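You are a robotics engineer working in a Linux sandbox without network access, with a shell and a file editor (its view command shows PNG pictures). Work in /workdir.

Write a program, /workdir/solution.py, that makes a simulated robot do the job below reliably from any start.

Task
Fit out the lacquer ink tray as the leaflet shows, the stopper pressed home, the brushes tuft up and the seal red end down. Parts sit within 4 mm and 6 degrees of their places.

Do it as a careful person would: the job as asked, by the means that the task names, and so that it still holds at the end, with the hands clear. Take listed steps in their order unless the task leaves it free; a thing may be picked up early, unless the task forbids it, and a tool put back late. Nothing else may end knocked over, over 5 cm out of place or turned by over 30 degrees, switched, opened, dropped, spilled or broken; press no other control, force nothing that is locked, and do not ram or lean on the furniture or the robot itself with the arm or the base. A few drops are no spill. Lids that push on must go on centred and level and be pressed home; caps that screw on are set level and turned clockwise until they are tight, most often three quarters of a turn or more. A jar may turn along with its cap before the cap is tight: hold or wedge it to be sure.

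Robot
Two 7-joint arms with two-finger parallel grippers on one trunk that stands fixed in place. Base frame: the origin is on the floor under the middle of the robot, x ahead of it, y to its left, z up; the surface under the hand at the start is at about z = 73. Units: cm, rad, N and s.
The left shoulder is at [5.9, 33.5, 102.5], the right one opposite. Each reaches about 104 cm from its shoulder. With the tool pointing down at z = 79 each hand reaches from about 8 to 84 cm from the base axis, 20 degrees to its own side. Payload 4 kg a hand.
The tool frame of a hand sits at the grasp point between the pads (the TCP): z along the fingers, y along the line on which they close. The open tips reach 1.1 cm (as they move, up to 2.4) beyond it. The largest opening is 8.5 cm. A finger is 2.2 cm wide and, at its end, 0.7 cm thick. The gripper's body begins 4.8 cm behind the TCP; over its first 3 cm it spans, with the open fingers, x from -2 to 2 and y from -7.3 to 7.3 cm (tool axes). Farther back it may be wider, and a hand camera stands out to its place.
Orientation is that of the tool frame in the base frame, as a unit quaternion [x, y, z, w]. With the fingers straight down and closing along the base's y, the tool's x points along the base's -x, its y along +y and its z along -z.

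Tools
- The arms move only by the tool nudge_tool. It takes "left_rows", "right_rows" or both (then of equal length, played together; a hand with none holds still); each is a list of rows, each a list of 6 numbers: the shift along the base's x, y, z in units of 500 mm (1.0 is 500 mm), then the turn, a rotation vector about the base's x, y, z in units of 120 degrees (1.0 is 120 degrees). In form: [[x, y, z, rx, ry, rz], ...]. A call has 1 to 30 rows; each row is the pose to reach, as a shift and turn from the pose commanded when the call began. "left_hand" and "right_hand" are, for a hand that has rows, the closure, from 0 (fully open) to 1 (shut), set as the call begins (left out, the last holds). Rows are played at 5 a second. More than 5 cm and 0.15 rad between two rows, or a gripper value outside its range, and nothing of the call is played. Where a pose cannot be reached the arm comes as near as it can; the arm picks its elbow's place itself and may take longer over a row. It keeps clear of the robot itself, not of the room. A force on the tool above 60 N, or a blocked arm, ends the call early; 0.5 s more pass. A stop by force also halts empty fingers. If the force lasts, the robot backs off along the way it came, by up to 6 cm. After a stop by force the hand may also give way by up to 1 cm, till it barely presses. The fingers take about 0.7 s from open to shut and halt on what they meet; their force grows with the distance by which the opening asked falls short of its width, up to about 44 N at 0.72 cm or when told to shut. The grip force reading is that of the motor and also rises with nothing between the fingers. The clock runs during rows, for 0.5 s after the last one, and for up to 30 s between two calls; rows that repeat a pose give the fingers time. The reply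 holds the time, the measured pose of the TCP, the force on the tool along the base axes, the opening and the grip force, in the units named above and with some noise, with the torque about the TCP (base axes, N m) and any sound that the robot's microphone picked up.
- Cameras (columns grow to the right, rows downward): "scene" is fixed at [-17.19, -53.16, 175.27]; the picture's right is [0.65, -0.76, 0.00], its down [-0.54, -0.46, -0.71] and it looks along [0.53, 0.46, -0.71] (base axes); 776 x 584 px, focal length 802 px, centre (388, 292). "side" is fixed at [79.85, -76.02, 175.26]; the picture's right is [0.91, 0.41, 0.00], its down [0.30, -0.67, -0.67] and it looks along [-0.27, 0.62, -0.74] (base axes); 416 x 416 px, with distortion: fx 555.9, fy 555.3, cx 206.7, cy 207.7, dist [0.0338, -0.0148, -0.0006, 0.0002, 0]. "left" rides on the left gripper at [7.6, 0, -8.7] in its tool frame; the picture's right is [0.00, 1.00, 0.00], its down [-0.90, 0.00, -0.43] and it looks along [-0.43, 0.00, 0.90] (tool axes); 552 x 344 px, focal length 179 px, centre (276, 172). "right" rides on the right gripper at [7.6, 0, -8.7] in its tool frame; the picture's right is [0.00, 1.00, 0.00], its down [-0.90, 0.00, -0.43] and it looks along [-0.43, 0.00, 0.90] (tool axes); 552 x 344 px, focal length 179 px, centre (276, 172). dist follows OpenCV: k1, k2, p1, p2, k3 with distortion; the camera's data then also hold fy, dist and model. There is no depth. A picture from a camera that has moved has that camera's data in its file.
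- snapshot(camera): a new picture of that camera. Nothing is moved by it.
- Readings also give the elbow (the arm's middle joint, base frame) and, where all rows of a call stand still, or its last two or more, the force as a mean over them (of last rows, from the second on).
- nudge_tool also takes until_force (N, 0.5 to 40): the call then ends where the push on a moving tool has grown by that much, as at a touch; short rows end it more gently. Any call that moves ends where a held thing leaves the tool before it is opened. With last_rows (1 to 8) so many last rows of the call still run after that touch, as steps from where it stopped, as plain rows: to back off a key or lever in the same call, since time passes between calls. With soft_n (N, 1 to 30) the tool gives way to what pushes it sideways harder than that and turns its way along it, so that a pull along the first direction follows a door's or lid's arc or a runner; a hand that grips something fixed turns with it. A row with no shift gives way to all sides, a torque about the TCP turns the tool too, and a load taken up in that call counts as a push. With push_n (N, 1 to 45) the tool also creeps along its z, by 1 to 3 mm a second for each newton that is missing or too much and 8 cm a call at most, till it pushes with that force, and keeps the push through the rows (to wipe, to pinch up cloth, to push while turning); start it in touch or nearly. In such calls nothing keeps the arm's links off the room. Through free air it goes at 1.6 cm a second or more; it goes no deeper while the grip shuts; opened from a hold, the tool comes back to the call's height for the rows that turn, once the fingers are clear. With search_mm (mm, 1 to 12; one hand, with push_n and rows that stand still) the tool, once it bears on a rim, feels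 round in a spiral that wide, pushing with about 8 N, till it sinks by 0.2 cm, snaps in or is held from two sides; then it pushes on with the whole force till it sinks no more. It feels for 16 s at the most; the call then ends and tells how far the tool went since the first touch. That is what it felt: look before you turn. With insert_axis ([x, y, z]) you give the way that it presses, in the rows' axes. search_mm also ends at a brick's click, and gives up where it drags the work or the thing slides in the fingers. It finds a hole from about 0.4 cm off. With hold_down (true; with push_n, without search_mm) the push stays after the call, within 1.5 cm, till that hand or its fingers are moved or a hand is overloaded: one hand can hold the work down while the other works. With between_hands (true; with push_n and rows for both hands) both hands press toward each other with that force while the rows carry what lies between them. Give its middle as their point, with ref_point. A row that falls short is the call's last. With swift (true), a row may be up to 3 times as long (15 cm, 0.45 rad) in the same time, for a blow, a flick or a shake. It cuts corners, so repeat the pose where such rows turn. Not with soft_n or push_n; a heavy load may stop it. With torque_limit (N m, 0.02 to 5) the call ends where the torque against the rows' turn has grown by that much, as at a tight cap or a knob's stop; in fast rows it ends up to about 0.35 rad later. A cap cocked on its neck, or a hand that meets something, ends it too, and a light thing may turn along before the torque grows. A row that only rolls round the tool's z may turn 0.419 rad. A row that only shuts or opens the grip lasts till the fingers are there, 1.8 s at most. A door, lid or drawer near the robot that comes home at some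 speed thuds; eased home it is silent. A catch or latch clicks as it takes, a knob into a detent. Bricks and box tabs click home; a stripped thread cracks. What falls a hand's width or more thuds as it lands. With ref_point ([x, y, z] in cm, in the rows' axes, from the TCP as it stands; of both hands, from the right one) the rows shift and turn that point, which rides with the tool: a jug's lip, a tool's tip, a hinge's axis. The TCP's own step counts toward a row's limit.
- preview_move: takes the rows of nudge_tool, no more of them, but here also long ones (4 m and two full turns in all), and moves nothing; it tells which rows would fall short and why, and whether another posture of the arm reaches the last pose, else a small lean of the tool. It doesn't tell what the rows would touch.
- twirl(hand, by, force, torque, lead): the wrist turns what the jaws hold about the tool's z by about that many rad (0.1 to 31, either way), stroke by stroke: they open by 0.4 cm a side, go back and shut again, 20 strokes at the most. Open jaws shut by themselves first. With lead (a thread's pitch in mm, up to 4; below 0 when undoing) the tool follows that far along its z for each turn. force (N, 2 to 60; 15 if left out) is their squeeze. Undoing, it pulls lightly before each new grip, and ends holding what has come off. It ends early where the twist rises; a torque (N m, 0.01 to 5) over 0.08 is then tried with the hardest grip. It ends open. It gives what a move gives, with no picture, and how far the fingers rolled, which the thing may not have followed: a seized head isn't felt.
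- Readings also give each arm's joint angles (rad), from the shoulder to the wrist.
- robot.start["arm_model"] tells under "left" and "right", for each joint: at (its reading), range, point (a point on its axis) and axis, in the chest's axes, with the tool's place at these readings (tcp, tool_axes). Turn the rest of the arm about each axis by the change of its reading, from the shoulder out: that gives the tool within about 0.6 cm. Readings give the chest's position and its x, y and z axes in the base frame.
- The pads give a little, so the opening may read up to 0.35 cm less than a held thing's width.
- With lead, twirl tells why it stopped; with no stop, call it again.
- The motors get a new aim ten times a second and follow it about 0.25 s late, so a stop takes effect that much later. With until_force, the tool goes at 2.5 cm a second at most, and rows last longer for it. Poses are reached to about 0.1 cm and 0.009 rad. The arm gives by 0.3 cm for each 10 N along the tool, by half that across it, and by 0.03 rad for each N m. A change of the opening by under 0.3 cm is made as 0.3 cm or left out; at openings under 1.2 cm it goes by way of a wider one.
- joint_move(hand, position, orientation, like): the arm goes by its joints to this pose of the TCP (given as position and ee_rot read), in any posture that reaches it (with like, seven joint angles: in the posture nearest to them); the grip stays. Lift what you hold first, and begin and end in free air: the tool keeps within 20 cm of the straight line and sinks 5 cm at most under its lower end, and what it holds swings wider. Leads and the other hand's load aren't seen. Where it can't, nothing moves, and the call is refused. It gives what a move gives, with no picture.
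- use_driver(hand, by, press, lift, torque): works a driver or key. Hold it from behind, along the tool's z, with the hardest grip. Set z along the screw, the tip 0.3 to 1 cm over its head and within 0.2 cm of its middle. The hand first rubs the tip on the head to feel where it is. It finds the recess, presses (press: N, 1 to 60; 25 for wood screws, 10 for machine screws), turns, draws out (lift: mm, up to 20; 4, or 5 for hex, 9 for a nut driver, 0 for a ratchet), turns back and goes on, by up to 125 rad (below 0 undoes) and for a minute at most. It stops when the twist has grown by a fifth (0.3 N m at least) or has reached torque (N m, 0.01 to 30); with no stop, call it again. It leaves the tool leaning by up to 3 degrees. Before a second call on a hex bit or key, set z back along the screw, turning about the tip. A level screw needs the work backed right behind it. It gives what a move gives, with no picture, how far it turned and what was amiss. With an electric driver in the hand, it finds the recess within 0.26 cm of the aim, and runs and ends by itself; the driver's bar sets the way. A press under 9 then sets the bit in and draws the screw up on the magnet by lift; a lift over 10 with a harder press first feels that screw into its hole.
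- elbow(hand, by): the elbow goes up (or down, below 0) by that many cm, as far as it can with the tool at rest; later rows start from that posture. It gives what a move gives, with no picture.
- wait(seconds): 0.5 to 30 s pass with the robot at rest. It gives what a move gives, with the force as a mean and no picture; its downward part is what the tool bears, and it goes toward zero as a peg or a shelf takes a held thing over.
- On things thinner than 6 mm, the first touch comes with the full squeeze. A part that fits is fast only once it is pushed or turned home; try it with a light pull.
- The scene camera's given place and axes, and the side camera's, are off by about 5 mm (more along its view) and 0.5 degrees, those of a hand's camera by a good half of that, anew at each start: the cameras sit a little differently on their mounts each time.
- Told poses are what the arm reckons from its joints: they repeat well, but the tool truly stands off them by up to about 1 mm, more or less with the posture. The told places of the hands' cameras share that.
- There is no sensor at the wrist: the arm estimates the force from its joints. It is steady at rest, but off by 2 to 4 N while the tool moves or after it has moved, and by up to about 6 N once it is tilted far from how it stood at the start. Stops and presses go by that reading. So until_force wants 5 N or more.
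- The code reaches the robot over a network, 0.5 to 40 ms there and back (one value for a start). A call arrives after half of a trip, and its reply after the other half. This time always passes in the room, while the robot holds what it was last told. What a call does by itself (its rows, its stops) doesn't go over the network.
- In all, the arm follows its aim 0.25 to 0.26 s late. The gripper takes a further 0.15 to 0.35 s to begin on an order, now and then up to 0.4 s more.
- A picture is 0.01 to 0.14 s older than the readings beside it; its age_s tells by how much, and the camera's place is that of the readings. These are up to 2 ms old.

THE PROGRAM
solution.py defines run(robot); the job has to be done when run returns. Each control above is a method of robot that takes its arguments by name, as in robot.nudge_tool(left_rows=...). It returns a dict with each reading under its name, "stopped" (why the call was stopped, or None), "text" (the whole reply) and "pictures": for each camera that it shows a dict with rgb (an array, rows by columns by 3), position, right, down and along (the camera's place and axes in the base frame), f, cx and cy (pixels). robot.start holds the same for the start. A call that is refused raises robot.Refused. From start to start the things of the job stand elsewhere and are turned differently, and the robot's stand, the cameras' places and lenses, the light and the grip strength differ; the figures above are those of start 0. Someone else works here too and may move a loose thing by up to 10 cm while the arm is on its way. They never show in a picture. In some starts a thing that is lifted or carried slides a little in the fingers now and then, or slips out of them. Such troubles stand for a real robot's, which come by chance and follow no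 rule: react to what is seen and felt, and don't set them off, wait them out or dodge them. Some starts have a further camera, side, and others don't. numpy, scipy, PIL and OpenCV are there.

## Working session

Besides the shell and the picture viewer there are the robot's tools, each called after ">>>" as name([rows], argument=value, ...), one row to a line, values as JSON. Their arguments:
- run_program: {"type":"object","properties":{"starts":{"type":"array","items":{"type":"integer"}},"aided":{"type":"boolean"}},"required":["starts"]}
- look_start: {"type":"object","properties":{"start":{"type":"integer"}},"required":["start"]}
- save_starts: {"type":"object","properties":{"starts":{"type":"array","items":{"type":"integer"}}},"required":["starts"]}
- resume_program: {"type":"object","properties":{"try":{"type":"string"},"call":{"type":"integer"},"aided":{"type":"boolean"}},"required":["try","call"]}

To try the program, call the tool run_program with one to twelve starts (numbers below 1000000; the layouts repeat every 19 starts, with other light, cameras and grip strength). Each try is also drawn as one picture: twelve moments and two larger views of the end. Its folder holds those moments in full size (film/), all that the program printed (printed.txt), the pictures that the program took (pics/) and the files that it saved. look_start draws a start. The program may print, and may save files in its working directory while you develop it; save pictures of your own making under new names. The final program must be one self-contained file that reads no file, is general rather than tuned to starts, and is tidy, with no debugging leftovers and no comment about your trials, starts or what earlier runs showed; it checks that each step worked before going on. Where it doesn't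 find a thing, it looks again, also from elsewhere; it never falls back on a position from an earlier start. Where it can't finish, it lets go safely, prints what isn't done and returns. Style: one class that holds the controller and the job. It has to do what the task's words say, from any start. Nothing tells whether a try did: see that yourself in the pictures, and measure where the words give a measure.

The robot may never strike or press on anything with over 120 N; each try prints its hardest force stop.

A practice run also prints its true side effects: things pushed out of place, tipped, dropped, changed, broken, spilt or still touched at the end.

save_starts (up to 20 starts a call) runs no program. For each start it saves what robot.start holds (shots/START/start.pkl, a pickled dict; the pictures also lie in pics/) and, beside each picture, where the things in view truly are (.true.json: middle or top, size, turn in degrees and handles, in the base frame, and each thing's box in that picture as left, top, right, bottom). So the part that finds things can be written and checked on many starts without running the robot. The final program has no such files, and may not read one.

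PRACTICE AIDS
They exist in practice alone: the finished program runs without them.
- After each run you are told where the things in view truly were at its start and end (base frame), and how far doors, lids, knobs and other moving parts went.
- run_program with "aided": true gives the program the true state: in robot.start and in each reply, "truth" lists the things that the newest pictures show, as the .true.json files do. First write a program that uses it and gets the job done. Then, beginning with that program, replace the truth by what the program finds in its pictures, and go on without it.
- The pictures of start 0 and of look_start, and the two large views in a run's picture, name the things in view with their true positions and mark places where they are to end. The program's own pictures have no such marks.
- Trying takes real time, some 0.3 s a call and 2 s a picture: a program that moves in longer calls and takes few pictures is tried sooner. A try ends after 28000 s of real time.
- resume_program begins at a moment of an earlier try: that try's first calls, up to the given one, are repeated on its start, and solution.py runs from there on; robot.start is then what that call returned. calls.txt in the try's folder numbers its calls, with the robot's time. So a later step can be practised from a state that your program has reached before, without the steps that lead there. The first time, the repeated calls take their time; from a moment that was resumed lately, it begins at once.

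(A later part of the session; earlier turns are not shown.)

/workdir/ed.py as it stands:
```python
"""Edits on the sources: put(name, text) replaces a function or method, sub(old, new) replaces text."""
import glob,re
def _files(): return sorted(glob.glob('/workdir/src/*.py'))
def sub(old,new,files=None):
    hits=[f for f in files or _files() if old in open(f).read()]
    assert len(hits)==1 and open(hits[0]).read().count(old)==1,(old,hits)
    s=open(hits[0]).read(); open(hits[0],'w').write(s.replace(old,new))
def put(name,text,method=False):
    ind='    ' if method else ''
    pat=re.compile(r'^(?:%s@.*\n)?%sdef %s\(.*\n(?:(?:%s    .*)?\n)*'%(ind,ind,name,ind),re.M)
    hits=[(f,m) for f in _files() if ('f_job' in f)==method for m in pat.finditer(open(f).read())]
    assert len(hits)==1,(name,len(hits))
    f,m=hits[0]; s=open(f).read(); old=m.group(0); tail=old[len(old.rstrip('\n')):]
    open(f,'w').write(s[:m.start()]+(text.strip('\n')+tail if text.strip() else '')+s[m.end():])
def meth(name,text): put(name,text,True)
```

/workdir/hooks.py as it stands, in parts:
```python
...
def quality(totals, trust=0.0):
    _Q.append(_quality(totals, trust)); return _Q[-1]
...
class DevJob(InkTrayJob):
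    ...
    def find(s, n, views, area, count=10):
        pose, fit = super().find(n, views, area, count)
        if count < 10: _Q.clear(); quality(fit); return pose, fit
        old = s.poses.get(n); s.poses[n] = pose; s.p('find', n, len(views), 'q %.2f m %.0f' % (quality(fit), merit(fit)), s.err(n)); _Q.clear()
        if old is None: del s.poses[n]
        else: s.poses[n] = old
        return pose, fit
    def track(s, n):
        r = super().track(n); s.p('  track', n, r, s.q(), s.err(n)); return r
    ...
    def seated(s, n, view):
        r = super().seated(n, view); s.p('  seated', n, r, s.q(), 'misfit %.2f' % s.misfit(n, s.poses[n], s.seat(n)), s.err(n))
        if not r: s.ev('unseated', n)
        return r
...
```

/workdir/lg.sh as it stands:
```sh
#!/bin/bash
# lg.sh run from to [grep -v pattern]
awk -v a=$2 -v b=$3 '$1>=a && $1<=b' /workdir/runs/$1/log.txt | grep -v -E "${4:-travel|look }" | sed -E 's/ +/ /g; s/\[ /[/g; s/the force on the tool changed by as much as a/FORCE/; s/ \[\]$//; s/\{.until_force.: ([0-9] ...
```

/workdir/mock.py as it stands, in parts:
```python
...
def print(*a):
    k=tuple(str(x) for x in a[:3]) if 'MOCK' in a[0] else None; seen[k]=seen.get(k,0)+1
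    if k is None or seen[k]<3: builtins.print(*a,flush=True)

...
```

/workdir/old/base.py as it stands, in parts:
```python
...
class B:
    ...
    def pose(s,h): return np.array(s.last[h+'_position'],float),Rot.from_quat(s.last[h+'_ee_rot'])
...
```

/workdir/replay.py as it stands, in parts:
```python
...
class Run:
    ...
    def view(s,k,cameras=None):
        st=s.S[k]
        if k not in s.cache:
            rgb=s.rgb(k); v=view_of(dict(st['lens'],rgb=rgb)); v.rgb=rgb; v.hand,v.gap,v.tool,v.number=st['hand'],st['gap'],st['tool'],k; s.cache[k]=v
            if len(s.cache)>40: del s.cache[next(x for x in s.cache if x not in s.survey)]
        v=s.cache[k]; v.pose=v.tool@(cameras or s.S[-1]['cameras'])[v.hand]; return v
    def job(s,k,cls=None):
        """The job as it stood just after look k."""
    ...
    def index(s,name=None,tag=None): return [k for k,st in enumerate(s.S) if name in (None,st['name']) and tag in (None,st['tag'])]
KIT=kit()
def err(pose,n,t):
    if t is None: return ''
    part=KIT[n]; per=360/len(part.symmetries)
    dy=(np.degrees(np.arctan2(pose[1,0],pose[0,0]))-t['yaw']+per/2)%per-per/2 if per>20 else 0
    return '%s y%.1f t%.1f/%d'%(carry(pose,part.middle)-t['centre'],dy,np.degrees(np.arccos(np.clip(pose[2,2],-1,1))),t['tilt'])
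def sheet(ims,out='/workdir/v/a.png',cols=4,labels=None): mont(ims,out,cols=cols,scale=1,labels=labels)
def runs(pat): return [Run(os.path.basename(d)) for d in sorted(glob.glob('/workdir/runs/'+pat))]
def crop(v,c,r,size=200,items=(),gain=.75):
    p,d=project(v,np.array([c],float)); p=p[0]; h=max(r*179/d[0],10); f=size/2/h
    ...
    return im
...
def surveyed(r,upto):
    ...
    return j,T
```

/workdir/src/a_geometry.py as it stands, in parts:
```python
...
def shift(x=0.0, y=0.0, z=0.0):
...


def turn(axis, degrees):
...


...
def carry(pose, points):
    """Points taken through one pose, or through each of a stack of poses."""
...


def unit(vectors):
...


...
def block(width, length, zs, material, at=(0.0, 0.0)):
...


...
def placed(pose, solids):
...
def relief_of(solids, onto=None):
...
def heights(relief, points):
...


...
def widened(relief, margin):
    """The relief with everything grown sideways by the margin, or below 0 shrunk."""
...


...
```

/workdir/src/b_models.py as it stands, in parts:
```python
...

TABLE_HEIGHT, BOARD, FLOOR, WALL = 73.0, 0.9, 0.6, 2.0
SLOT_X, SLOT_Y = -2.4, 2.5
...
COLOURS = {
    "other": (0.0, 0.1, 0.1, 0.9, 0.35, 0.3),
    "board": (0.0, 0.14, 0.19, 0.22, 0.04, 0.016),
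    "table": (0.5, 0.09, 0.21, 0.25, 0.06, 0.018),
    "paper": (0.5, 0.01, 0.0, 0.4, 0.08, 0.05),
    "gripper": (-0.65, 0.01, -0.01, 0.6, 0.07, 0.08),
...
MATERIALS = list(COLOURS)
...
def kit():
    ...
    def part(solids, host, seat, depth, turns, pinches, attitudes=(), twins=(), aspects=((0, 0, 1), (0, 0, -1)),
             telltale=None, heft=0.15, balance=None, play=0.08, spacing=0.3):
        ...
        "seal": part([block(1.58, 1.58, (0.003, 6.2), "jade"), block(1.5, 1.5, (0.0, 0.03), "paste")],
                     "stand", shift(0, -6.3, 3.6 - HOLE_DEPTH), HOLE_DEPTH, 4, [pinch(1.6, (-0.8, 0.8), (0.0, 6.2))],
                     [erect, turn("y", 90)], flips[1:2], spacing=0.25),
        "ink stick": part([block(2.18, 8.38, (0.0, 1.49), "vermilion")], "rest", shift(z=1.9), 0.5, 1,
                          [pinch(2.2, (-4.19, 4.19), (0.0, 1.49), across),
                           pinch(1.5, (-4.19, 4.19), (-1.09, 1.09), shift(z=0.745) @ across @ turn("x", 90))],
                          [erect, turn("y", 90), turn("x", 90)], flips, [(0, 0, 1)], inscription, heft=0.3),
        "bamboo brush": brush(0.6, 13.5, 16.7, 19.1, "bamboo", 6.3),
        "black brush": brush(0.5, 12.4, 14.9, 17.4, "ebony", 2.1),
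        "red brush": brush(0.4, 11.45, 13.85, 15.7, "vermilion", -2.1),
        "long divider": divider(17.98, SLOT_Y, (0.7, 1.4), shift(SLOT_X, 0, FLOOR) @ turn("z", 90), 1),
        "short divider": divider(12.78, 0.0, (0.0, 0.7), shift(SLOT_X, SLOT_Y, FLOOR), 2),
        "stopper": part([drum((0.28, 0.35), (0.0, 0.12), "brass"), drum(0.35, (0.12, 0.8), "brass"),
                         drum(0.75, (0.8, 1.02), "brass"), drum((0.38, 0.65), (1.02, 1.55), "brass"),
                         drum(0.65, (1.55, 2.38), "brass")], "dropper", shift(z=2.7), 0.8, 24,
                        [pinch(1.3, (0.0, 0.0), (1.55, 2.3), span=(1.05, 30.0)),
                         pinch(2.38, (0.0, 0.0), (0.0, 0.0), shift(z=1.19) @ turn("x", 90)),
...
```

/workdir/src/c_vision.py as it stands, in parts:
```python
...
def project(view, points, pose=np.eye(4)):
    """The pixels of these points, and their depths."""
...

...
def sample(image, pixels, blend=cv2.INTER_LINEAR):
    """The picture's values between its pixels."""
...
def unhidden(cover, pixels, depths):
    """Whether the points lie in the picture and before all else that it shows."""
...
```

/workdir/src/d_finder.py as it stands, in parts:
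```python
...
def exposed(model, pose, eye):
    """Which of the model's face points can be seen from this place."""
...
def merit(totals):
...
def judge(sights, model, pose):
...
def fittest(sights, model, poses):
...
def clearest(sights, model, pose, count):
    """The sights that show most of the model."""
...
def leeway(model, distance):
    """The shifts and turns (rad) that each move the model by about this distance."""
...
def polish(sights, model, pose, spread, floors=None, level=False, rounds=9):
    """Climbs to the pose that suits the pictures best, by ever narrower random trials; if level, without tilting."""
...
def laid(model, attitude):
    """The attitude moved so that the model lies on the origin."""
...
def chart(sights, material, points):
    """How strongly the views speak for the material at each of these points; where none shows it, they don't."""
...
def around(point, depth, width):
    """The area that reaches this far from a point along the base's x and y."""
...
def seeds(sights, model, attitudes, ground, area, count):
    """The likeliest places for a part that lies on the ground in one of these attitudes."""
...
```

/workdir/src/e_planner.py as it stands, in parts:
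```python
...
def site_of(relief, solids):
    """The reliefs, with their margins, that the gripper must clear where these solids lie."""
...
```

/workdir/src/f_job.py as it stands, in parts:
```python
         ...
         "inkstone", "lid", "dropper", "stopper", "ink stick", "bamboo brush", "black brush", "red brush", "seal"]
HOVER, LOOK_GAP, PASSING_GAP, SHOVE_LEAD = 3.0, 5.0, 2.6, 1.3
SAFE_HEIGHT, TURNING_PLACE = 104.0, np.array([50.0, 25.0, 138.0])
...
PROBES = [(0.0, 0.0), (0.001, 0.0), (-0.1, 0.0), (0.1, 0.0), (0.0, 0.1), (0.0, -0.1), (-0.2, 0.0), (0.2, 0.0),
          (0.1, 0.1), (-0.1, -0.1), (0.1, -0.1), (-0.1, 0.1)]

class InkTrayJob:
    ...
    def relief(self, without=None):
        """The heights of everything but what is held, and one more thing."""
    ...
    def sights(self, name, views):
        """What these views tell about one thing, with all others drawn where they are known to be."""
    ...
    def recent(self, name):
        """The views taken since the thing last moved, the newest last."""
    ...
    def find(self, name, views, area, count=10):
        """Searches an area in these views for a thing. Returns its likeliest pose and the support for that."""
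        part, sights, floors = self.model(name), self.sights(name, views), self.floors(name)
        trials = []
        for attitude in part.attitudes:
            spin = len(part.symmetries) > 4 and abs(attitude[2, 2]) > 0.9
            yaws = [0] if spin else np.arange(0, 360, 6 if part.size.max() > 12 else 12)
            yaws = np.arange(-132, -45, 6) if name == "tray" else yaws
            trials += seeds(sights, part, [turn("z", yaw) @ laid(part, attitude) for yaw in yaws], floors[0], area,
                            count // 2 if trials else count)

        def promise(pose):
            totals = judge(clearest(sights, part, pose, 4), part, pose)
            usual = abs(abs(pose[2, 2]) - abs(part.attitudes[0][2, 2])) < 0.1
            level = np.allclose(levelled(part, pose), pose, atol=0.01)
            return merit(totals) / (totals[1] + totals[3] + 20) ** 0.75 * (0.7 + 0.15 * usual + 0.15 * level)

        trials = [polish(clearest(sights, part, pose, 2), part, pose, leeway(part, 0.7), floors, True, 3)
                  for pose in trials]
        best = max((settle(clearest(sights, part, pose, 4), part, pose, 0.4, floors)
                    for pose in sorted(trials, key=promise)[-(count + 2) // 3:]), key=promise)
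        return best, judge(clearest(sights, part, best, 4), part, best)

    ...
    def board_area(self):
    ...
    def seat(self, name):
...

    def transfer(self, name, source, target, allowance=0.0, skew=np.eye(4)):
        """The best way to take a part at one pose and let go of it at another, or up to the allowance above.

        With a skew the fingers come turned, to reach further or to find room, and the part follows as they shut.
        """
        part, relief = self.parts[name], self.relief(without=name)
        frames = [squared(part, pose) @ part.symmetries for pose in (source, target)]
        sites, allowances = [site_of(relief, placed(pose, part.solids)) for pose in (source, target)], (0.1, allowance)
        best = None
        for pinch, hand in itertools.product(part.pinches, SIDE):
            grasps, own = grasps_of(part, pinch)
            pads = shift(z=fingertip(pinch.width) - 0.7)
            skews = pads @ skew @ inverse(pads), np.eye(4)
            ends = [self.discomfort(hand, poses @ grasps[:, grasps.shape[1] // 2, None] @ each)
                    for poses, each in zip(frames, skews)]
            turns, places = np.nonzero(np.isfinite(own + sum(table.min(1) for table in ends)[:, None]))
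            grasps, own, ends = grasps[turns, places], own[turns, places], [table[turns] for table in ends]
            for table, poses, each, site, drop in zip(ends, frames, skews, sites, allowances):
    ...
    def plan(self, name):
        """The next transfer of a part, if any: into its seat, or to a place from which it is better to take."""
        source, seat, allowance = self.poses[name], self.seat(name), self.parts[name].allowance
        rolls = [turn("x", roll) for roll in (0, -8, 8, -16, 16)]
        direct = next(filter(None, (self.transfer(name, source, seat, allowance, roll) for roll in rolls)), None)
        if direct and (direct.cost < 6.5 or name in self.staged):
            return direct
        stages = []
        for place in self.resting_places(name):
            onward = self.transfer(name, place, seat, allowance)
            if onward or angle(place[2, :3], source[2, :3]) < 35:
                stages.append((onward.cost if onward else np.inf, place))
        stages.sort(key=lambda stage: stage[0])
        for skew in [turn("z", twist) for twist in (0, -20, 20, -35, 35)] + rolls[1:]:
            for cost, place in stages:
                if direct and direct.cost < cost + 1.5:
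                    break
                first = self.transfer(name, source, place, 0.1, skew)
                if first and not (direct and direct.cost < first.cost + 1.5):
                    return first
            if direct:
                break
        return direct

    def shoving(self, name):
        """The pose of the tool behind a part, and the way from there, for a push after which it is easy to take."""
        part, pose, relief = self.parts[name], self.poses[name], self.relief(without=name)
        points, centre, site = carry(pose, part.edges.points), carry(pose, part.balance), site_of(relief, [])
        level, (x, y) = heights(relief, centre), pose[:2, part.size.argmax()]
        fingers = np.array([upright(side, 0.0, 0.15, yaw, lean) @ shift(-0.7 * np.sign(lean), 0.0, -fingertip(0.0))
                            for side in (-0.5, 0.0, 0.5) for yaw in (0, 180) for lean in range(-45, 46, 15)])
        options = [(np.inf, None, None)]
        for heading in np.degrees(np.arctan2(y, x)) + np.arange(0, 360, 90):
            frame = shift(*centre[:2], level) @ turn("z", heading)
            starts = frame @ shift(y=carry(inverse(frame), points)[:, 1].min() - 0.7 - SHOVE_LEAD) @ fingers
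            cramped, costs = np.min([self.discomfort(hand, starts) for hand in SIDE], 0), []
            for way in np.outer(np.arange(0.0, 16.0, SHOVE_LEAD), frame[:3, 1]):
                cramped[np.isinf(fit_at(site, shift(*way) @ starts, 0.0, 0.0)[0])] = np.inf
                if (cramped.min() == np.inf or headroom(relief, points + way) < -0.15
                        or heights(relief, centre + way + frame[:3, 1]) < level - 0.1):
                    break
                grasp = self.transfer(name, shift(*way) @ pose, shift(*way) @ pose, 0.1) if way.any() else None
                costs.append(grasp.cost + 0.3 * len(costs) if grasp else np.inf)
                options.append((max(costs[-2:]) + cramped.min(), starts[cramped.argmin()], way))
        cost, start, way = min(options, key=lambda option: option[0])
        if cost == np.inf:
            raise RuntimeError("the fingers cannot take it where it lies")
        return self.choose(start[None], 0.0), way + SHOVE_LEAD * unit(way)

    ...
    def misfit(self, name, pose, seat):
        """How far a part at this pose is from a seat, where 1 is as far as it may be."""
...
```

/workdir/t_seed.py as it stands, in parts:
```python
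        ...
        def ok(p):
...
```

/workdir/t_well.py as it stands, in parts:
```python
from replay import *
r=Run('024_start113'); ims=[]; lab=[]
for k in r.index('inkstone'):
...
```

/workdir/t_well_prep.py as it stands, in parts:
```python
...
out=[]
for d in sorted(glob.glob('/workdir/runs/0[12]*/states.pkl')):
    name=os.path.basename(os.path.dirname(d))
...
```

```bash
cd /workdir && cat > e1.py <<'EOF'
from ed import *
sub('''          (0.1, 0.1), (-0.1, -0.1), (0.1, -0.1), (-0.1, 0.1)]''','''          (-0.3, 0.0), (0.3, 0.0), (-0.42, 0.0), (0.42, 0.0)]''')
sub('''        sites, allowances = [site_of(relief, placed(pose, part.solids)) for pose in (source, target)], (0.1, allowance)
        best = None
''','''        sites = [site_of(relief, placed(pose, part.solids)) for pose in (source, target)]
        best, allowances = None, (GRAZE, allowance)
''')
sub('first = self.transfer(name, source, place, 0.1, skew)','first = self.transfer(name, source, place, GRAZE, skew)')
sub('shift(*way) @ pose, shift(*way) @ pose, 0.1)','shift(*way) @ pose, shift(*way) @ pose, GRAZE)')
sub('HOVER, LOOK_GAP, PASSING_GAP, SHOVE_LEAD = 3.0, 5.0, 2.6, 1.3','HOVER, GRAZE, LOOK_GAP, PASSING_GAP, SHOVE_LEAD = 3.0, 0.16, 5.0, 2.6, 1.3')
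sub('def transfer(self, name, source, target, allowance=0.0, skew=np.eye(4)):','def transfer(self, name, source, target, allowance=GRAZE, skew=np.eye(4)):')
sub('shift(*way) @ pose, shift(*way) @ pose, GRAZE)','shift(*way) @ pose, shift(*way) @ pose)')
EOF
./py e1.py; ./lg.sh 024_start113 860 1170 "travel|text|trim|seat |load|sunk|nudge|look" | head -60; cat > t_tmp.py <<'EOF'
from replay import *
r=Run('024_start113'); ims=[];lab=[]; n='black brush'
ks=[k for k in r.index(n) if 890<r.S[k]['t']<1170]; print([(k,r.S[k]['tag'],round(r.S[k]['t'])) for k in ks])
for k in ks[:6]:
    s=r.S[k]; v=r.view(k); p=r.S[k+1]['poses'][n]; t=s['truth'][n]
    ims.append(crop(v,t['centre'],14.0,400,[(KIT[n],p)])); lab.append(str(k))
print(t)
sheet(ims,cols=3,labels=lab)
EOF
./py t_tmp.py
```

```text
 867 !! slid bamboo brush [-0.08 0. 0.04] 0.0
 876 seated bamboo brush True [0.62 0.6 ] misfit 0.33 err [-0.07 -0.19 0.08] yaw 0.0 tilt 0.1/0
 878 seated bamboo brush True [0.72 0.66] misfit 0.14 err [-0.07 0.01 0.07] yaw 0.0 tilt 0.1/0
 878 === attempt black brush
 891 track black brush True [0.66 0.7 0.7 0.7 0.7 ] err [0.02 -0.05 0.04] yaw 0.0 tilt 0.1/0
 891 resolve black brush True err [0.02 -0.05 0.04] yaw 0.0 tilt 0.1/0
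 895 track black brush True [0.66 0.58 0.66 0.58 0.58] err [0.04 -0.05 -0. ] yaw 0.0 tilt 0.0/0
 895 resolve black brush True err [0.04 -0.05 -0. ] yaw 0.0 tilt 0.0/0
 895 take black brush left cost 1.5 lean 30 gap 2.6 grasp [-0.7 0. 8.97] [0.5 0. -0.87] err [0.04 -0.05 -0. ] yaw 0.0 tilt 0.0/0
 901 held 0.96 37.9 [0.5, 1.0, -0.3]
 905 !! DROP black brush [57.54 -4.97 95.49]
 906 !! FAIL black brush dropped on purpose
 908 === attempt black brush
 908 !! search black brush 0
 928 find black brush 2 q 0.51 m 22 err [-0.06 0.07 0.12] yaw 0.0 tilt 0.5/0
 939 track black brush True [0.56 0.43 0.56 0.43 0.43] err [-0.05 0.04 -0.9 ] yaw 0.0 tilt 0.0/0
 939 resolve black brush True err [-0.05 0.04 -0.9 ] yaw 0.0 tilt 0.0/0
 947 track black brush True [0.45 0.55 0.56 0.55 0.55] err [-0.01 0.02 -0.91] yaw 0.0 tilt 0.0/0
 947 resolve black brush True err [-0.01 0.02 -0.91] yaw 0.0 tilt 0.0/0
 947 take black brush right cost 1.3 lean 30 gap 2.6 grasp [-0.7 0. 8.97] [0.5 0. -0.87] err [-0.01 0.02 -0.91] yaw 0.0 tilt 0.0/0
 954 held 1.0 37.8 [-1.6, 0.2, -1.2]
 958 !! slid black brush [-0.82 -0.02 0.29] 0.0
 959 !! slid black brush [0.05 -0.02 -0.02] 0.0
 968 seated black brush True [0.46 0.5 ] misfit 0.28 err [0.45 -0.84 -2.72] yaw 0.0 tilt 0.1/0
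 979 seated black brush False [-0.21 -0.04] misfit 0.15 err [8.85 -6.14 6.38] yaw 0.0 tilt 0.1/97
 979 !! unseated black brush
 979 === attempt black brush
 991 track black brush False [0.32 0.02 0.02 0.32 0.32] err [8.85 -6.14 6.38] yaw 0.0 tilt 0.1/97
 991 !! search black brush 0
 1008 find black brush 3 q 0.38 m 3 err [10.07 4.17 -2.3 ] yaw 0.0 tilt 92.4/97
 1019 track black brush False [0.21 -0.07 -0.07 0.21 0.21] err [10.07 4.17 -2.3 ] yaw 0.0 tilt 92.4/97
 1019 !! search black brush 1
 1039 find black brush 9 q 0.28 m 19 err [6.68 -9.78 -1.47] yaw 0.0 tilt 90.0/97
 1052 track black brush False [0. 0. 0. 0. 0.] err [6.68 -9.78 -1.47] yaw 0.0 tilt 90.0/97
 1052 !! search black brush 2
 1080 find black brush 9 q -0.06 m -1 err [8.97 0.68 -2.7 ] yaw 0.0 tilt 90.0/97
 1080 !! FAIL black brush the black brush is not to be found
 1084 === attempt black brush
 1084 !! search black brush 0
 1100 find black brush 3 q 0.05 m 0 err [12.01 1.59 -2.7 ] yaw 0.0 tilt 90.0/97
 1141 find black brush 10 q 0.44 m 13 err [8.97 0.93 -1.85] yaw 0.0 tilt 87.4/97
 1150 track black brush True [0.28 0.39 0.38 0.39 0.39] err [9.24 1.37 -1.05] yaw 0.0 tilt 87.6/97
 1150 resolve black brush True err [9.24 1.37 -1.05] yaw 0.0 tilt 87.6/97
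 1150 !! shove black brush
 1150 !! FAIL black brush the fingers cannot take it where it lies
 1164 === attempt black brush
 1164 !! GAVE UP black brush
 1164 === attempt red brush
[(118, 'peek', 891), (119, 'approach', 895), (120, 'peek', 918), (121, 'peek', 928), (122, 'peek', 939), (123, 'approach', 947), (124, 'insert', 958), (125, 'insert', 959), (126, 'move', 968), (127, 'peek', 979), (128, 'peek', 991), (129, 'peek', 1003), (130, 'peek', 1008), (131, 'peek', 1019), (132, 'overlook', 1023), (133, 'overlook', 1025), (134, 'overlook', 1027), (135, 'overlook', 1029), (136, 'overlook', 1034), (137, 'overlook', 1036), (138, 'overlook', 1038), (139, 'overlook', 1039), (140, 'peek', 1052), (141, 'overlook', 1064), (142, 'overlook', 1066), (143, 'overlook', 1068), (144, 'overlook', 1070), (145, 'overlook', 1074), (146, 'overlook', 1076), (147, 'overlook', 1078), (148, 'overlook', 1080), (149, 'peek', 1088), (150, 'peek', 1100), (151, 'overlook', 1115), (152, 'overlook', 1117), (153, 'overlook', 1120), (154, 'overlook', 1122), (155, 'overlook', 1136), (156, 'overlook', 1137), (157, 'overlook', 1139), (158, 'overlook', 1141), (159, 'peek', 1150)]
{'name': 'black writing brush', 'centre': [58.2, -4.5, 84.1], 'size': [1.1, 1.1, 17.4], 'yaw': -23.0, 'tilt': 0, 'foot_top_z': [75.4, 92.8]}
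```

View /workdir/v/a.png

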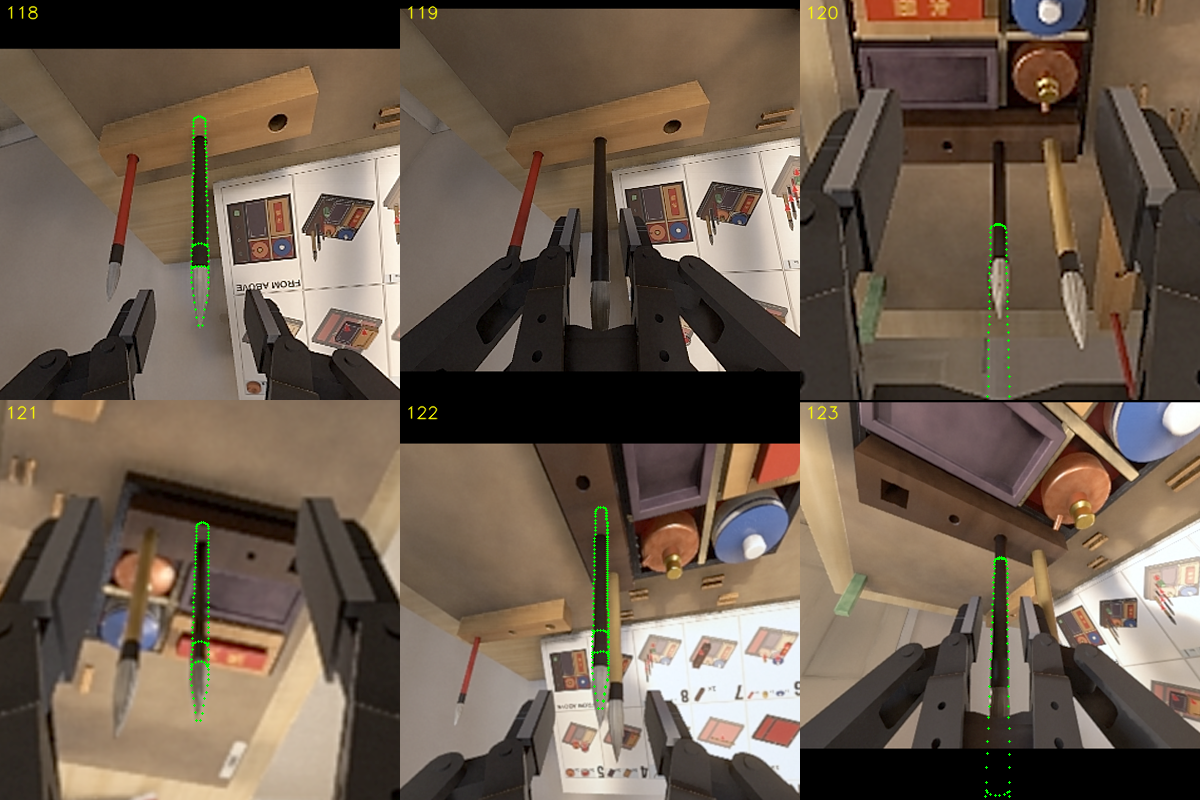

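```bash
cd /workdir && cat > e1.py <<'EOF'
from ed import *
meth('floors','''
    def floors(self, name):
        """The lowest and the highest surface on which the thing might lie."""
        part = self.parts[name]
        if name == "tray":
            return self.base, self.base
        solids = placed(self.poses["tray"], self.parts["tray"].solids[:1]) + ([] if "brush" in name else self.fixed)
        if part.host in self.done:
            solids += placed(self.seat(name), [block(*part.size[:2] + 0.8, (-1.0, 0.0), "other")])
        return widened(relief_of(solids, self.base), -0.3), widened(self.relief(without=name), 0.2)
''')
EOF
./py e1.py; cat > t_tmp.py <<'EOF'
from replay import *
r=Run('024_start113'); n='black brush'
j=r.job(122); print(j.track(n),err(j.poses[n],n,r.S[122]['truth'][n]),j.misfit(n,j.poses[n],j.seat(n)),j.sits if 0 else j.seated(n,r.view(122)))
ims=[];lab=[]
for k in (128,129,130,134,139,159):
    s=r.S[k]; v=r.view(k); t=s['truth'][n]
    ims.append(crop(v,t['centre'],14.0,400)); lab.append(str(k))
print(t)
sheet(ims,cols=3,labels=lab)
EOF
./py t_tmp.py
```

```text
True [-0.05  0.03  0.03] y0.0 t0.0/0 0.06107617183023285 True
{'name': 'black writing brush', 'centre': [49.3, 1.6, 77.7], 'size': [1.1, 1.1, 17.4], 'yaw': -141.0, 'tilt': 97, 'foot_top_z': [76.1, 79.4]}
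```

View /workdir/v/a.png

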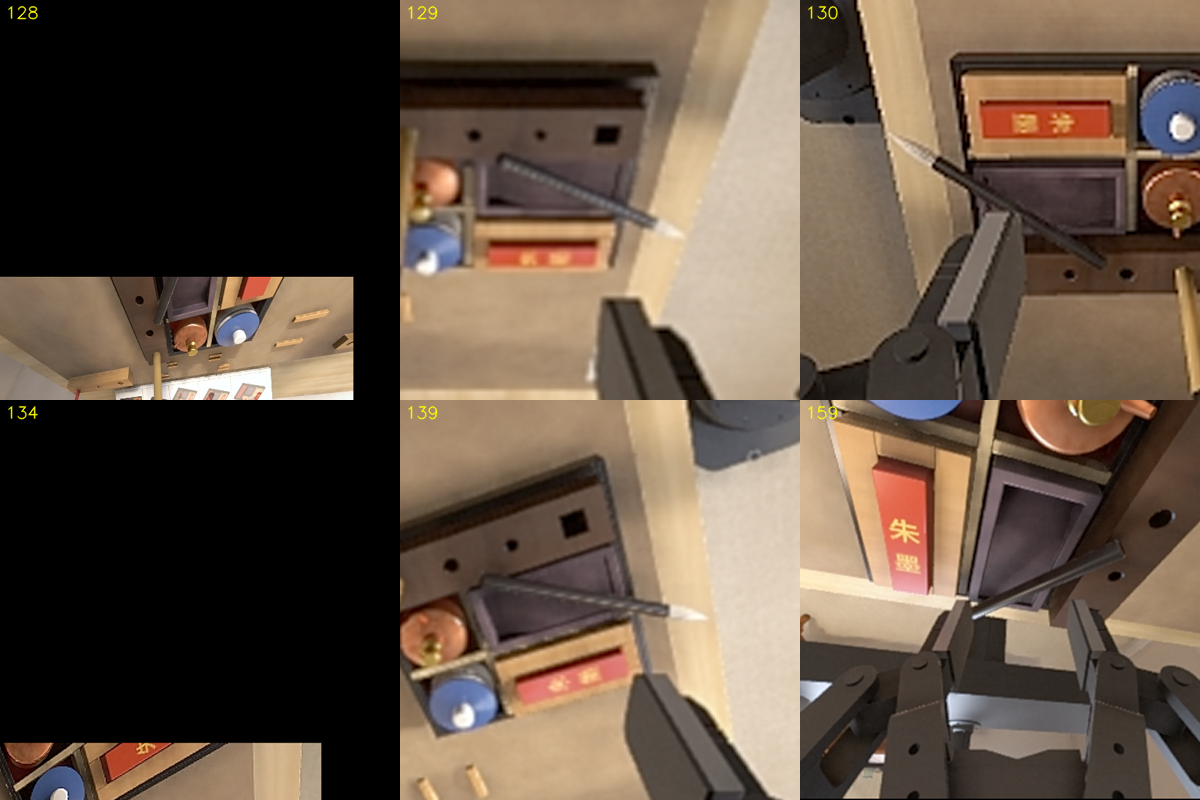

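```bash
cd /workdir && cp -r src src_bak_025 && cat > e1.py <<'EOF'
from ed import *
sub('''        trials = []
        for attitude in part.attitudes:
''','''        grounds, trials = [floors[0]], []
        if name in self.missing and self.done:
            grounds.append(np.full_like(floors[0], self.board[2, 3] + CONTENTS))
        for ground, attitude in itertools.product(grounds, part.attitudes):
''')
sub('''            trials += seeds(sights, part, [turn("z", yaw) @ laid(part, attitude) for yaw in yaws], floors[0], area,
                            count // 2 if trials else count)
''','''            trials += seeds(sights, part, [turn("z", yaw) @ laid(part, attitude) for yaw in yaws], ground, area,
                            count // 2 if trials else count)
''')
sub('TABLE_HEIGHT, BOARD, FLOOR, WALL = 73.0, 0.9, 0.6, 2.0','TABLE_HEIGHT, BOARD, FLOOR, WALL, CONTENTS = 73.0, 0.9, 0.6, 2.0, 3.2')
EOF
./py e1.py; cat > t_search.py <<'EOF'
from replay import *
for r in runs(sys.argv[1]):
  for k,s in enumerate(r.S[:-1]):
    n=s['name']; M=s.get('more',{}).get('missing',set())
    if not n or n not in M or 'tray' in M or n not in s['truth']: continue
    wide=s['tag']=='peek' and r.S[k-1]['tag']=='peek' and n in r.S[k-1]['more']['missing'] and r.S[k-1]['name']==n
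    over=all(r.S[k-i]['tag']=='overlook' for i in range(8))and r.S[k-8]['tag']!='overlook'
    if not(wide or over): continue
    out=[]
    for on in (0,1):
        j=r.job(k); j.missing=set(M); t0=time.time()
        if not on: j.missing.discard(n)
        area=around(carry(j.poses[n],KIT[n].middle),14,14) if wide else j.board_area()
        p,T=j.find(n,j.recent(n),area); e=np.linalg.norm(carry(p,KIT[n].middle)-s['truth'][n]['centre']); out.append((e,quality(T),time.time()-t0))
    if out[0][0]>.6 or out[1][0]>.6: print(r.name,k,'wide' if wide else 'over',n,s['truth'][n]['centre'],np.round(out,2).ravel(),flush=True)
EOF
(./py t_search.py '024_start11[345]' > o1.txt 2>&1 & ./py t_search.py '024_start11[012]' > o2.txt 2>&1; wait); cat o1.txt o2.txt
```

```text
024_start113 103 wide bamboo brush [65.7, 5.0, 76.5] [2.21 0.32 1.82 0.43 0.45 2.41]
024_start113 130 wide black brush [49.3, 1.6, 77.7] [11.14  0.38  2.03  4.53  0.31  2.44]
024_start113 139 over black brush [49.3, 1.6, 77.7] [11.93  0.28  2.91 11.93  0.28  3.46]
024_start113 148 over black brush [49.3, 1.6, 77.7] [8.97 0.2  2.87 8.97 0.2  3.37]
024_start113 150 wide black brush [49.3, 1.6, 77.7] [9.22 0.22 1.78 4.06 0.28 2.3 ]
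024_start113 158 over black brush [49.3, 1.6, 77.7] [9.18 0.4  2.8  9.18 0.4  3.46]
024_start113 164 wide red brush [59.9, -8.6, 77.5] [2.8  0.74 1.38 2.81 0.74 1.85]
024_start114 89 wide ink stick [47.6, 12.5, 77.1] [0.64 0.69 1.21 0.64 0.69 1.56]
024_start114 117 wide black brush [15.5, -27.4, 0.5] [86.04  0.32  1.73 85.58  0.37  2.26]
024_start114 125 over black brush [15.5, -27.4, 0.5] [86.58  0.25  3.08 86.58  0.25  3.91]
024_start114 133 wide black brush [15.5, -27.4, 0.5] [85.57  0.22  2.13 85.57  0.22  2.74]
024_start114 141 over black brush [15.5, -27.4, 0.5] [85.24  0.23  3.19 85.24  0.23  3.8 ]
024_start114 149 wide black brush [15.5, -27.4, 0.5] [84.67  0.22  2.09 84.67  0.22  2.58]
024_start114 157 over black brush [15.5, -27.4, 0.5] [85.53  0.21  3.02 85.53  0.21  3.76]
024_start110 78 wide stopper [59.3, 3.7, 76.3] [0.65 0.46 1.73 0.65 0.49 2.22]
024_start110 112 wide black brush [77.6, -7.9, 73.5] [21.94  0.35  1.58 21.94  0.35  2.02]
024_start110 135 wide black brush [77.6, -7.9, 73.5] [20.79  0.17  1.76 22.98  0.21  2.21]
024_start111 114 wide black brush [49.8, -20.0, 74.4] [13.17  0.21  1.7  13.17  0.21  2.12]
024_start112 31 wide inkstone [42.9, -13.4, 76.5] [0.62 0.75 2.08 0.2  0.85 2.38]
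024_start112 55 wide dropper [51.7, -12.3, 77.2] [0.18 0.7  2.38 0.74 0.59 2.55]
024_start112 73 wide stopper [51.7, -13.9, 78.5] [0.34 0.42 1.63 0.67 0.35 2.01]
024_start112 112 wide red brush [23.5, -47.7, 0.4] [91.41 -0.05  1.57 84.98  0.33  1.96]
024_start112 120 over red brush [23.5, -47.7, 0.4] [114.28   0.     2.74  32.17   0.     3.45]
024_start112 138 wide red brush [23.5, -47.7, 0.4] [81.51  0.22  1.88 81.51  0.22  2.31]
024_start112 146 over red brush [23.5, -47.7, 0.4] [113.91   0.03   2.95  49.1    0.     3.61]
024_start112 164 wide red brush [23.5, -47.7, 0.4] [82.38  0.26  2.01 82.38  0.26  2.48]
024_start112 172 over red brush [23.5, -47.7, 0.4] [114.08   0.03   3.21  49.89   0.     3.76]
```

```bash
cd /workdir && cat > t_tmp.py <<'EOF'
from replay import *
r=Run('024_start113'); n='black brush'; part=KIT[n]; t=r.S[130]['truth'][n]
ims=[];lab=[]
for k in (130,139,150):
    j=r.job(k); j.missing={n}; V=j.recent(n); sg=j.sights(n,V); fl=j.floors(n)
    c=[shift(*t['centre'])@turn('z',y)@turn('y',97)@shift(*-part.middle) for y in range(0,360,2)]
    p=fittest(sg[-2:],part,c); p=polish(clearest(sg,part,p,4),part,p,leeway(part,.2)); T=judge(clearest(sg,part,p,4),part,p)
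    print(k,len(V),'true',err(p,n,t),T,quality(T),merit(T)/(T[1]+T[3]+20)**.75)
    area=around(carry(j.poses[n],KIT[n].middle),14,14) if k!=139 else j.board_area()
    q,T=j.find(n,V,area); print('   found',err(q,n,t),T,quality(T),merit(T)/(T[1]+T[3]+20)**.75,area)
    s=clearest(sg,part,p,1)[0]
    ims.append(crop(s.view,t['centre'],14,300,[(part,p),(part,q)]))
    v=SimpleNamespace(**vars(s.view)); v.rgb=np.repeat(np.clip(128+s.evidence[MATERIALS.index('ebony')]*60,0,255).astype(np.uint8)[...,None],3,2); ims.append(crop(v,t['centre'],14,300,gain=1))
    v.rgb=np.repeat(np.clip(128+s.evidence[MATERIALS.index('white')]*60,0,255).astype(np.uint8)[...,None],3,2); ims.append(crop(v,t['centre'],14,300,gain=1))
sheet(ims,cols=3)
EOF
./py t_tmp.py
```

```text
130 3 true [-0.1   0.01  0.2 ] y0.0 t96.7/97 [-12.41  18.25  27.83  44.41] 0.33965341349656114 0.5838865931385898
   found [ 3.57  2.64 -0.91] y0.0 t89.7/97 [-14.02  17.91  20.99  25.47] 0.3149854400366156 0.4372541624819756 ((np.float64(44.1515382804262), np.float64(72.1515382804262)), (np.float64(-18.535893120078896), np.float64(9.464106879921104)))
139 9 true [ 0.04 -0.19 -0.04] y0.0 t95.6/97 [-20.99  31.52  39.82  65.8 ] 0.29824789894773723 0.5329472420280266
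   found [ 6.68 -9.78 -1.47] y0.0 t90.0/97 [-15.19  35.96  35.53  63.53] 0.2780240809604635 0.5270885151415159 ((np.float64(37.99122569376), np.float64(81.99122569376)), (np.float64(-38.537474713117874), np.float64(37.462525286882126)))
150 3 true [-0.05  0.04 -0.14] y0.0 t97.2/97 [-14.65  27.82  35.74  56.5 ] 0.33302160776787654 0.6742288770722455
   found [ 3.55 -1.94 -0.24] y0.0 t87.3/97 [-12.03  23.47  26.85  49.72] 0.28077127107990446 0.44418315349429316 ((np.float64(41.98181925132004), np.float64(69.98181925132005)), (np.float64(-22.176375311929718), np.float64(5.82362468807028)))
```

View /workdir/v/a.png

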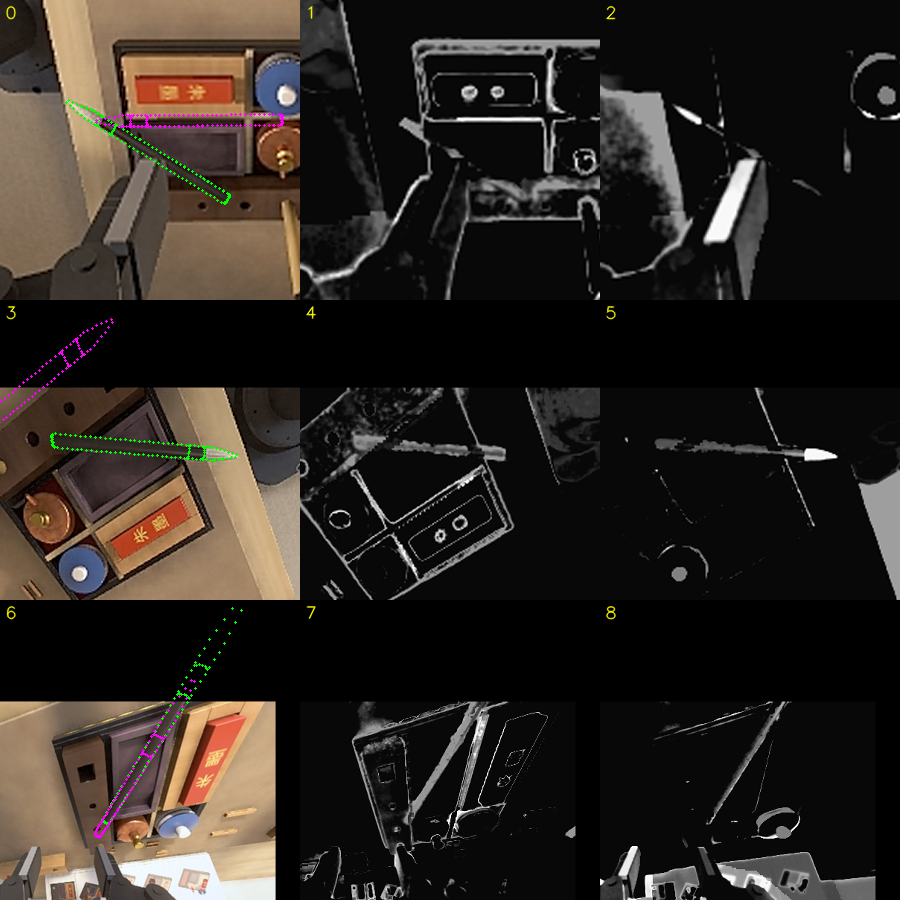

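```bash
cd /workdir && cat > t_tmp.py <<'EOF'
from replay import *
n='black brush'; part=KIT[n]; allf={0:[],1:[]}
for d in sorted(glob.glob('/workdir/runs/0[12]*/states.pkl')):
    try: r=Run(os.path.basename(os.path.dirname(d)))
    except Exception: continue
    rows={0:[],1:[]}
    for k in r.index(n)[:-1]:
        s=r.S[k]; t=s['truth'].get(n)
        if s['held'] or not t or k+1>=len(r.S): continue
        ly=int(t['tilt']>60)
        if not ly and (r.name<'021' or len(rows[0])>2): continue
        p=r.S[k+1]['poses'][n]
        if np.linalg.norm(carry(p,part.middle)-t['centre'])>.4: continue
        try:
            j=r.job(k); j.poses[n]=p; v=r.view(k); sg=j.sights(n,[v])[0]
        except Exception: continue
        m=exposed(part,p,v.pose[:3,3])&(part.faces.materials==MATERIALS.index('ebony'))&(part.faces.points[:,2]>2.8)
        P=carry(p,part.faces.points[m]); N=part.faces.normals[m]@p[:3,:3].T; P=P[(unit(v.pose[:3,3]-P)*N).sum(1)>.5]
        if len(P)<10: continue
        px,dp=project(v,P); ok=unhidden(sg.cover,px,dp)
        if ok.sum()<10: continue
        f=sample(v.features,px[ok]); rows[ly].append(np.median(f,0)); allf[ly].append(f[np.random.default_rng(0).integers(len(f),size=40)])
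    for ly in rows:
        if rows[ly]: print(r.name,ly,len(rows[ly]),np.median(rows[ly],0),np.std(rows[ly],0))
for ly in allf: f=np.vstack(allf[ly]); print(ly,np.percentile(f,[10,25,50,75,90],axis=0).T)
pickle.dump(allf,open('ebony.pkl','wb'))
EOF
./py t_tmp.py
```

```text
011_start26 1 3 [-0.94  0.1   0.11] [0.03 0.02 0.04]
022_start106 0 2 [-1.14  0.18  0.2 ] [0.07 0.02 0.07]
022_start106 1 2 [-0.9   0.06  0.06] [0.04 0.   0.02]
022_start107 0 1 [-0.99  0.17  0.16] [0. 0. 0.]
022_start107 1 5 [-0.78  0.04  0.03] [0.1  0.01 0.01]
022_start108 0 2 [-1.09  0.2   0.22] [0.08 0.02 0.06]
022_start108 1 3 [-0.8   0.08  0.08] [0.05 0.02 0.03]
022_start109 0 3 [-1.12  0.18  0.19] [0.05 0.02 0.03]
024_start110 0 1 [-0.99  0.16  0.22] [0. 0. 0.]
024_start110 1 1 [-0.56  0.01  0.01] [0. 0. 0.]
024_start111 0 3 [-1.05  0.18  0.21] [0.04 0.02 0.07]
024_start111 1 3 [-0.75  0.05  0.06] [0.05 0.03 0.04]
024_start112 0 3 [-1.18  0.17  0.19] [0.05 0.02 0.06]
024_start113 0 2 [-0.93  0.19  0.12] [0.13 0.04 0.01]
024_start114 0 1 [-0.97  0.14  0.23] [0. 0. 0.]
024_start115 0 3 [-1.02  0.2   0.2 ] [0.13 0.02 0.05]
0 [[-1.37 -1.22 -1.08 -0.95 -0.77]
 [ 0.1   0.14  0.19  0.24  0.29]
 [ 0.07  0.12  0.18  0.26  0.34]]
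1 [[-1.04 -0.95 -0.79 -0.6  -0.34]
 [-0.02  0.03  0.06  0.1   0.12]
 [-0.05  0.01  0.06  0.1   0.14]]
```

```bash
cd /workdir && cat > t_ebony.py <<'EOF'
from replay import *
n='black brush'; part=KIT[n]
C=[(-0.75,0.19,0.23,0.42,0.14,0.05),(-0.8,0.15,0.17,0.42,0.14,0.05),(-0.8,0.12,0.135,0.4,0.13,0.045)]
def fresh(V):
    for v in V: v.features=None
if sys.argv[1]=='survey':
  R=[]
  for r in [x for p in ('01[689]*','02[0124]*') for x in runs(p)][::2]:
    try: j,T=surveyed(r,n)
    except Exception as e: continue
    row=[]
    for c in C:
        COLOURS['ebony']=c; fresh(j.survey_views); p,t=j.find(n,j.survey_views,j.board_area())
        row+=[np.linalg.norm(carry(p,part.middle)-T[n]['centre']),quality(t)]
    R.append(row)
    if max(row[::2])>.5: print(r.name,np.round(row,2),flush=True)
  print(len(R)); print(np.percentile(R,[0,10,50,90,100],axis=0))
else:
 for r in runs('02[24]*'):
  for k,s in enumerate(r.S[:-1]):
    M=s.get('more',{}).get('missing',set())
    if s['name']!=n or n not in M or 'tray' in M or s['truth'][n]['centre'][2]<70: continue
    wide=s['tag']=='peek' and r.S[k-1]['tag']=='peek' and n in r.S[k-1]['more']['missing'] and r.S[k-1]['name']==n
    over=all(r.S[k-i]['tag']=='overlook' for i in range(8))and r.S[k-8]['tag']!='overlook'
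    if not(wide or over): continue
    out=[]
    for c in C:
        COLOURS['ebony']=c; j=r.job(k); j.missing=set(M); fresh(j.recent(n))
        area=around(carry(j.poses[n],KIT[n].middle),14,14) if wide else j.board_area()
        p,T=j.find(n,j.recent(n),area); out.append((np.linalg.norm(carry(p,KIT[n].middle)-s['truth'][n]['centre']),quality(T)))
    print(r.name,k,'wide' if wide else 'over',s['truth'][n]['centre'],np.round(out,2).ravel(),flush=True)
EOF
(./py t_ebony.py survey > o1.txt 2>&1 & ./py t_ebony.py search > o2.txt 2>&1; wait); cat o1.txt o2.txt
```

```text
Traceback (most recent call last):
  File "/workdir/t_ebony.py", line 14, in <module>
    row+=[np.linalg.norm(carry(p,part.middle)-T[n]['centre']),quality(t)]
                                              ~^^^
KeyError: 'black brush'
022_start106 115 wide [45.7, -18.4, 76.4] [1.41 0.5  3.39 0.51 1.41 0.51]
022_start107 238 wide [63.3, -28.8, 74.4] [0.16 0.48 0.07 0.51 0.08 0.51]
022_start108 112 wide [59.6, -26.4, 74.4] [0.04 0.64 0.04 0.63 0.04 0.63]
022_start109 229 wide [48.2, -4.5, 84.1] [4.1  0.51 0.07 0.46 3.47 0.49]
024_start110 112 wide [77.6, -7.9, 73.5] [21.94  0.35 21.94  0.36  0.08  0.37]
024_start110 121 over [77.6, -7.9, 73.5] [0.29 0.22 0.2  0.35 0.07 0.36]
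024_start110 135 wide [77.6, -7.9, 73.5] [22.98  0.21 20.66  0.2  20.3   0.19]
024_start110 143 over [77.6, -7.9, 73.5] [0.11 0.27 0.11 0.45 0.12 0.48]
024_start111 114 wide [49.8, -20.0, 74.4] [13.17  0.21 13.28  0.42 28.51  0.16]
024_start111 122 over [49.8, -20.0, 74.4] [ 0.02  0.69 13.03  0.15 38.61  0.  ]
024_start112 106 wide [48.0, -19.5, 84.1] [0.25 0.5  0.12 0.51 0.22 0.51]
024_start113 121 wide [58.2, -4.5, 84.1] [0.32 0.51 0.18 0.52 0.3  0.51]
024_start113 130 wide [49.3, 1.6, 77.7] [4.53 0.31 9.2  0.45 0.09 0.37]bash: 13141 Killed                     ./py t_ebony.py search > o2.txt 2>&1
```

```bash
cd /workdir && cat > t_tmp.py <<'EOF'
from replay import *
n='black brush'; part=KIT[n]; r=Run('024_start111'); k=122; s=r.S[k]; t=s['truth'][n]
C=[(-0.75,0.19,0.23,0.42,0.14,0.05),(-0.8,0.12,0.135,0.4,0.13,0.045)]
ims=[]
for c in C:
    COLOURS['ebony']=c; j=r.job(k); j.missing={n}; V=j.recent(n)
    for v in V: v.features=None
    sg=j.sights(n,V); fl=j.floors(n); area=j.board_area()
    g=np.stack(np.meshgrid(*[np.arange(a,b,.2) for a,b in area],[0.],indexing='ij'),-1)[:,:,0]; g[...,2]=heights(fl[0],g)+1.2
    for m in ('ebony','white'):
        ch=chart(sg,MATERIALS.index(m),g); im=np.repeat(np.clip(90+ch*100,0,255).astype(np.uint8)[...,None],3,2).copy()
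        cv2.circle(im,(int((t['centre'][1]-area[1][0])/.2),int((t['centre'][0]-area[0][0])/.2)),3,(0,255,0),1); ims.append(im)
    rgb=sample(np.ascontiguousarray(V[2].rgb[...,::-1]),project(V[2],g)[0]); ims.append(rgb)
    print([v.number for v in V])
sheet(ims,cols=3)
EOF
./py t_tmp.py
```

```text
[113, 114, 115, 116, 117, 118, 119, 120, 121, 122]
[113, 114, 115, 116, 117, 118, 119, 120, 121, 122]
```

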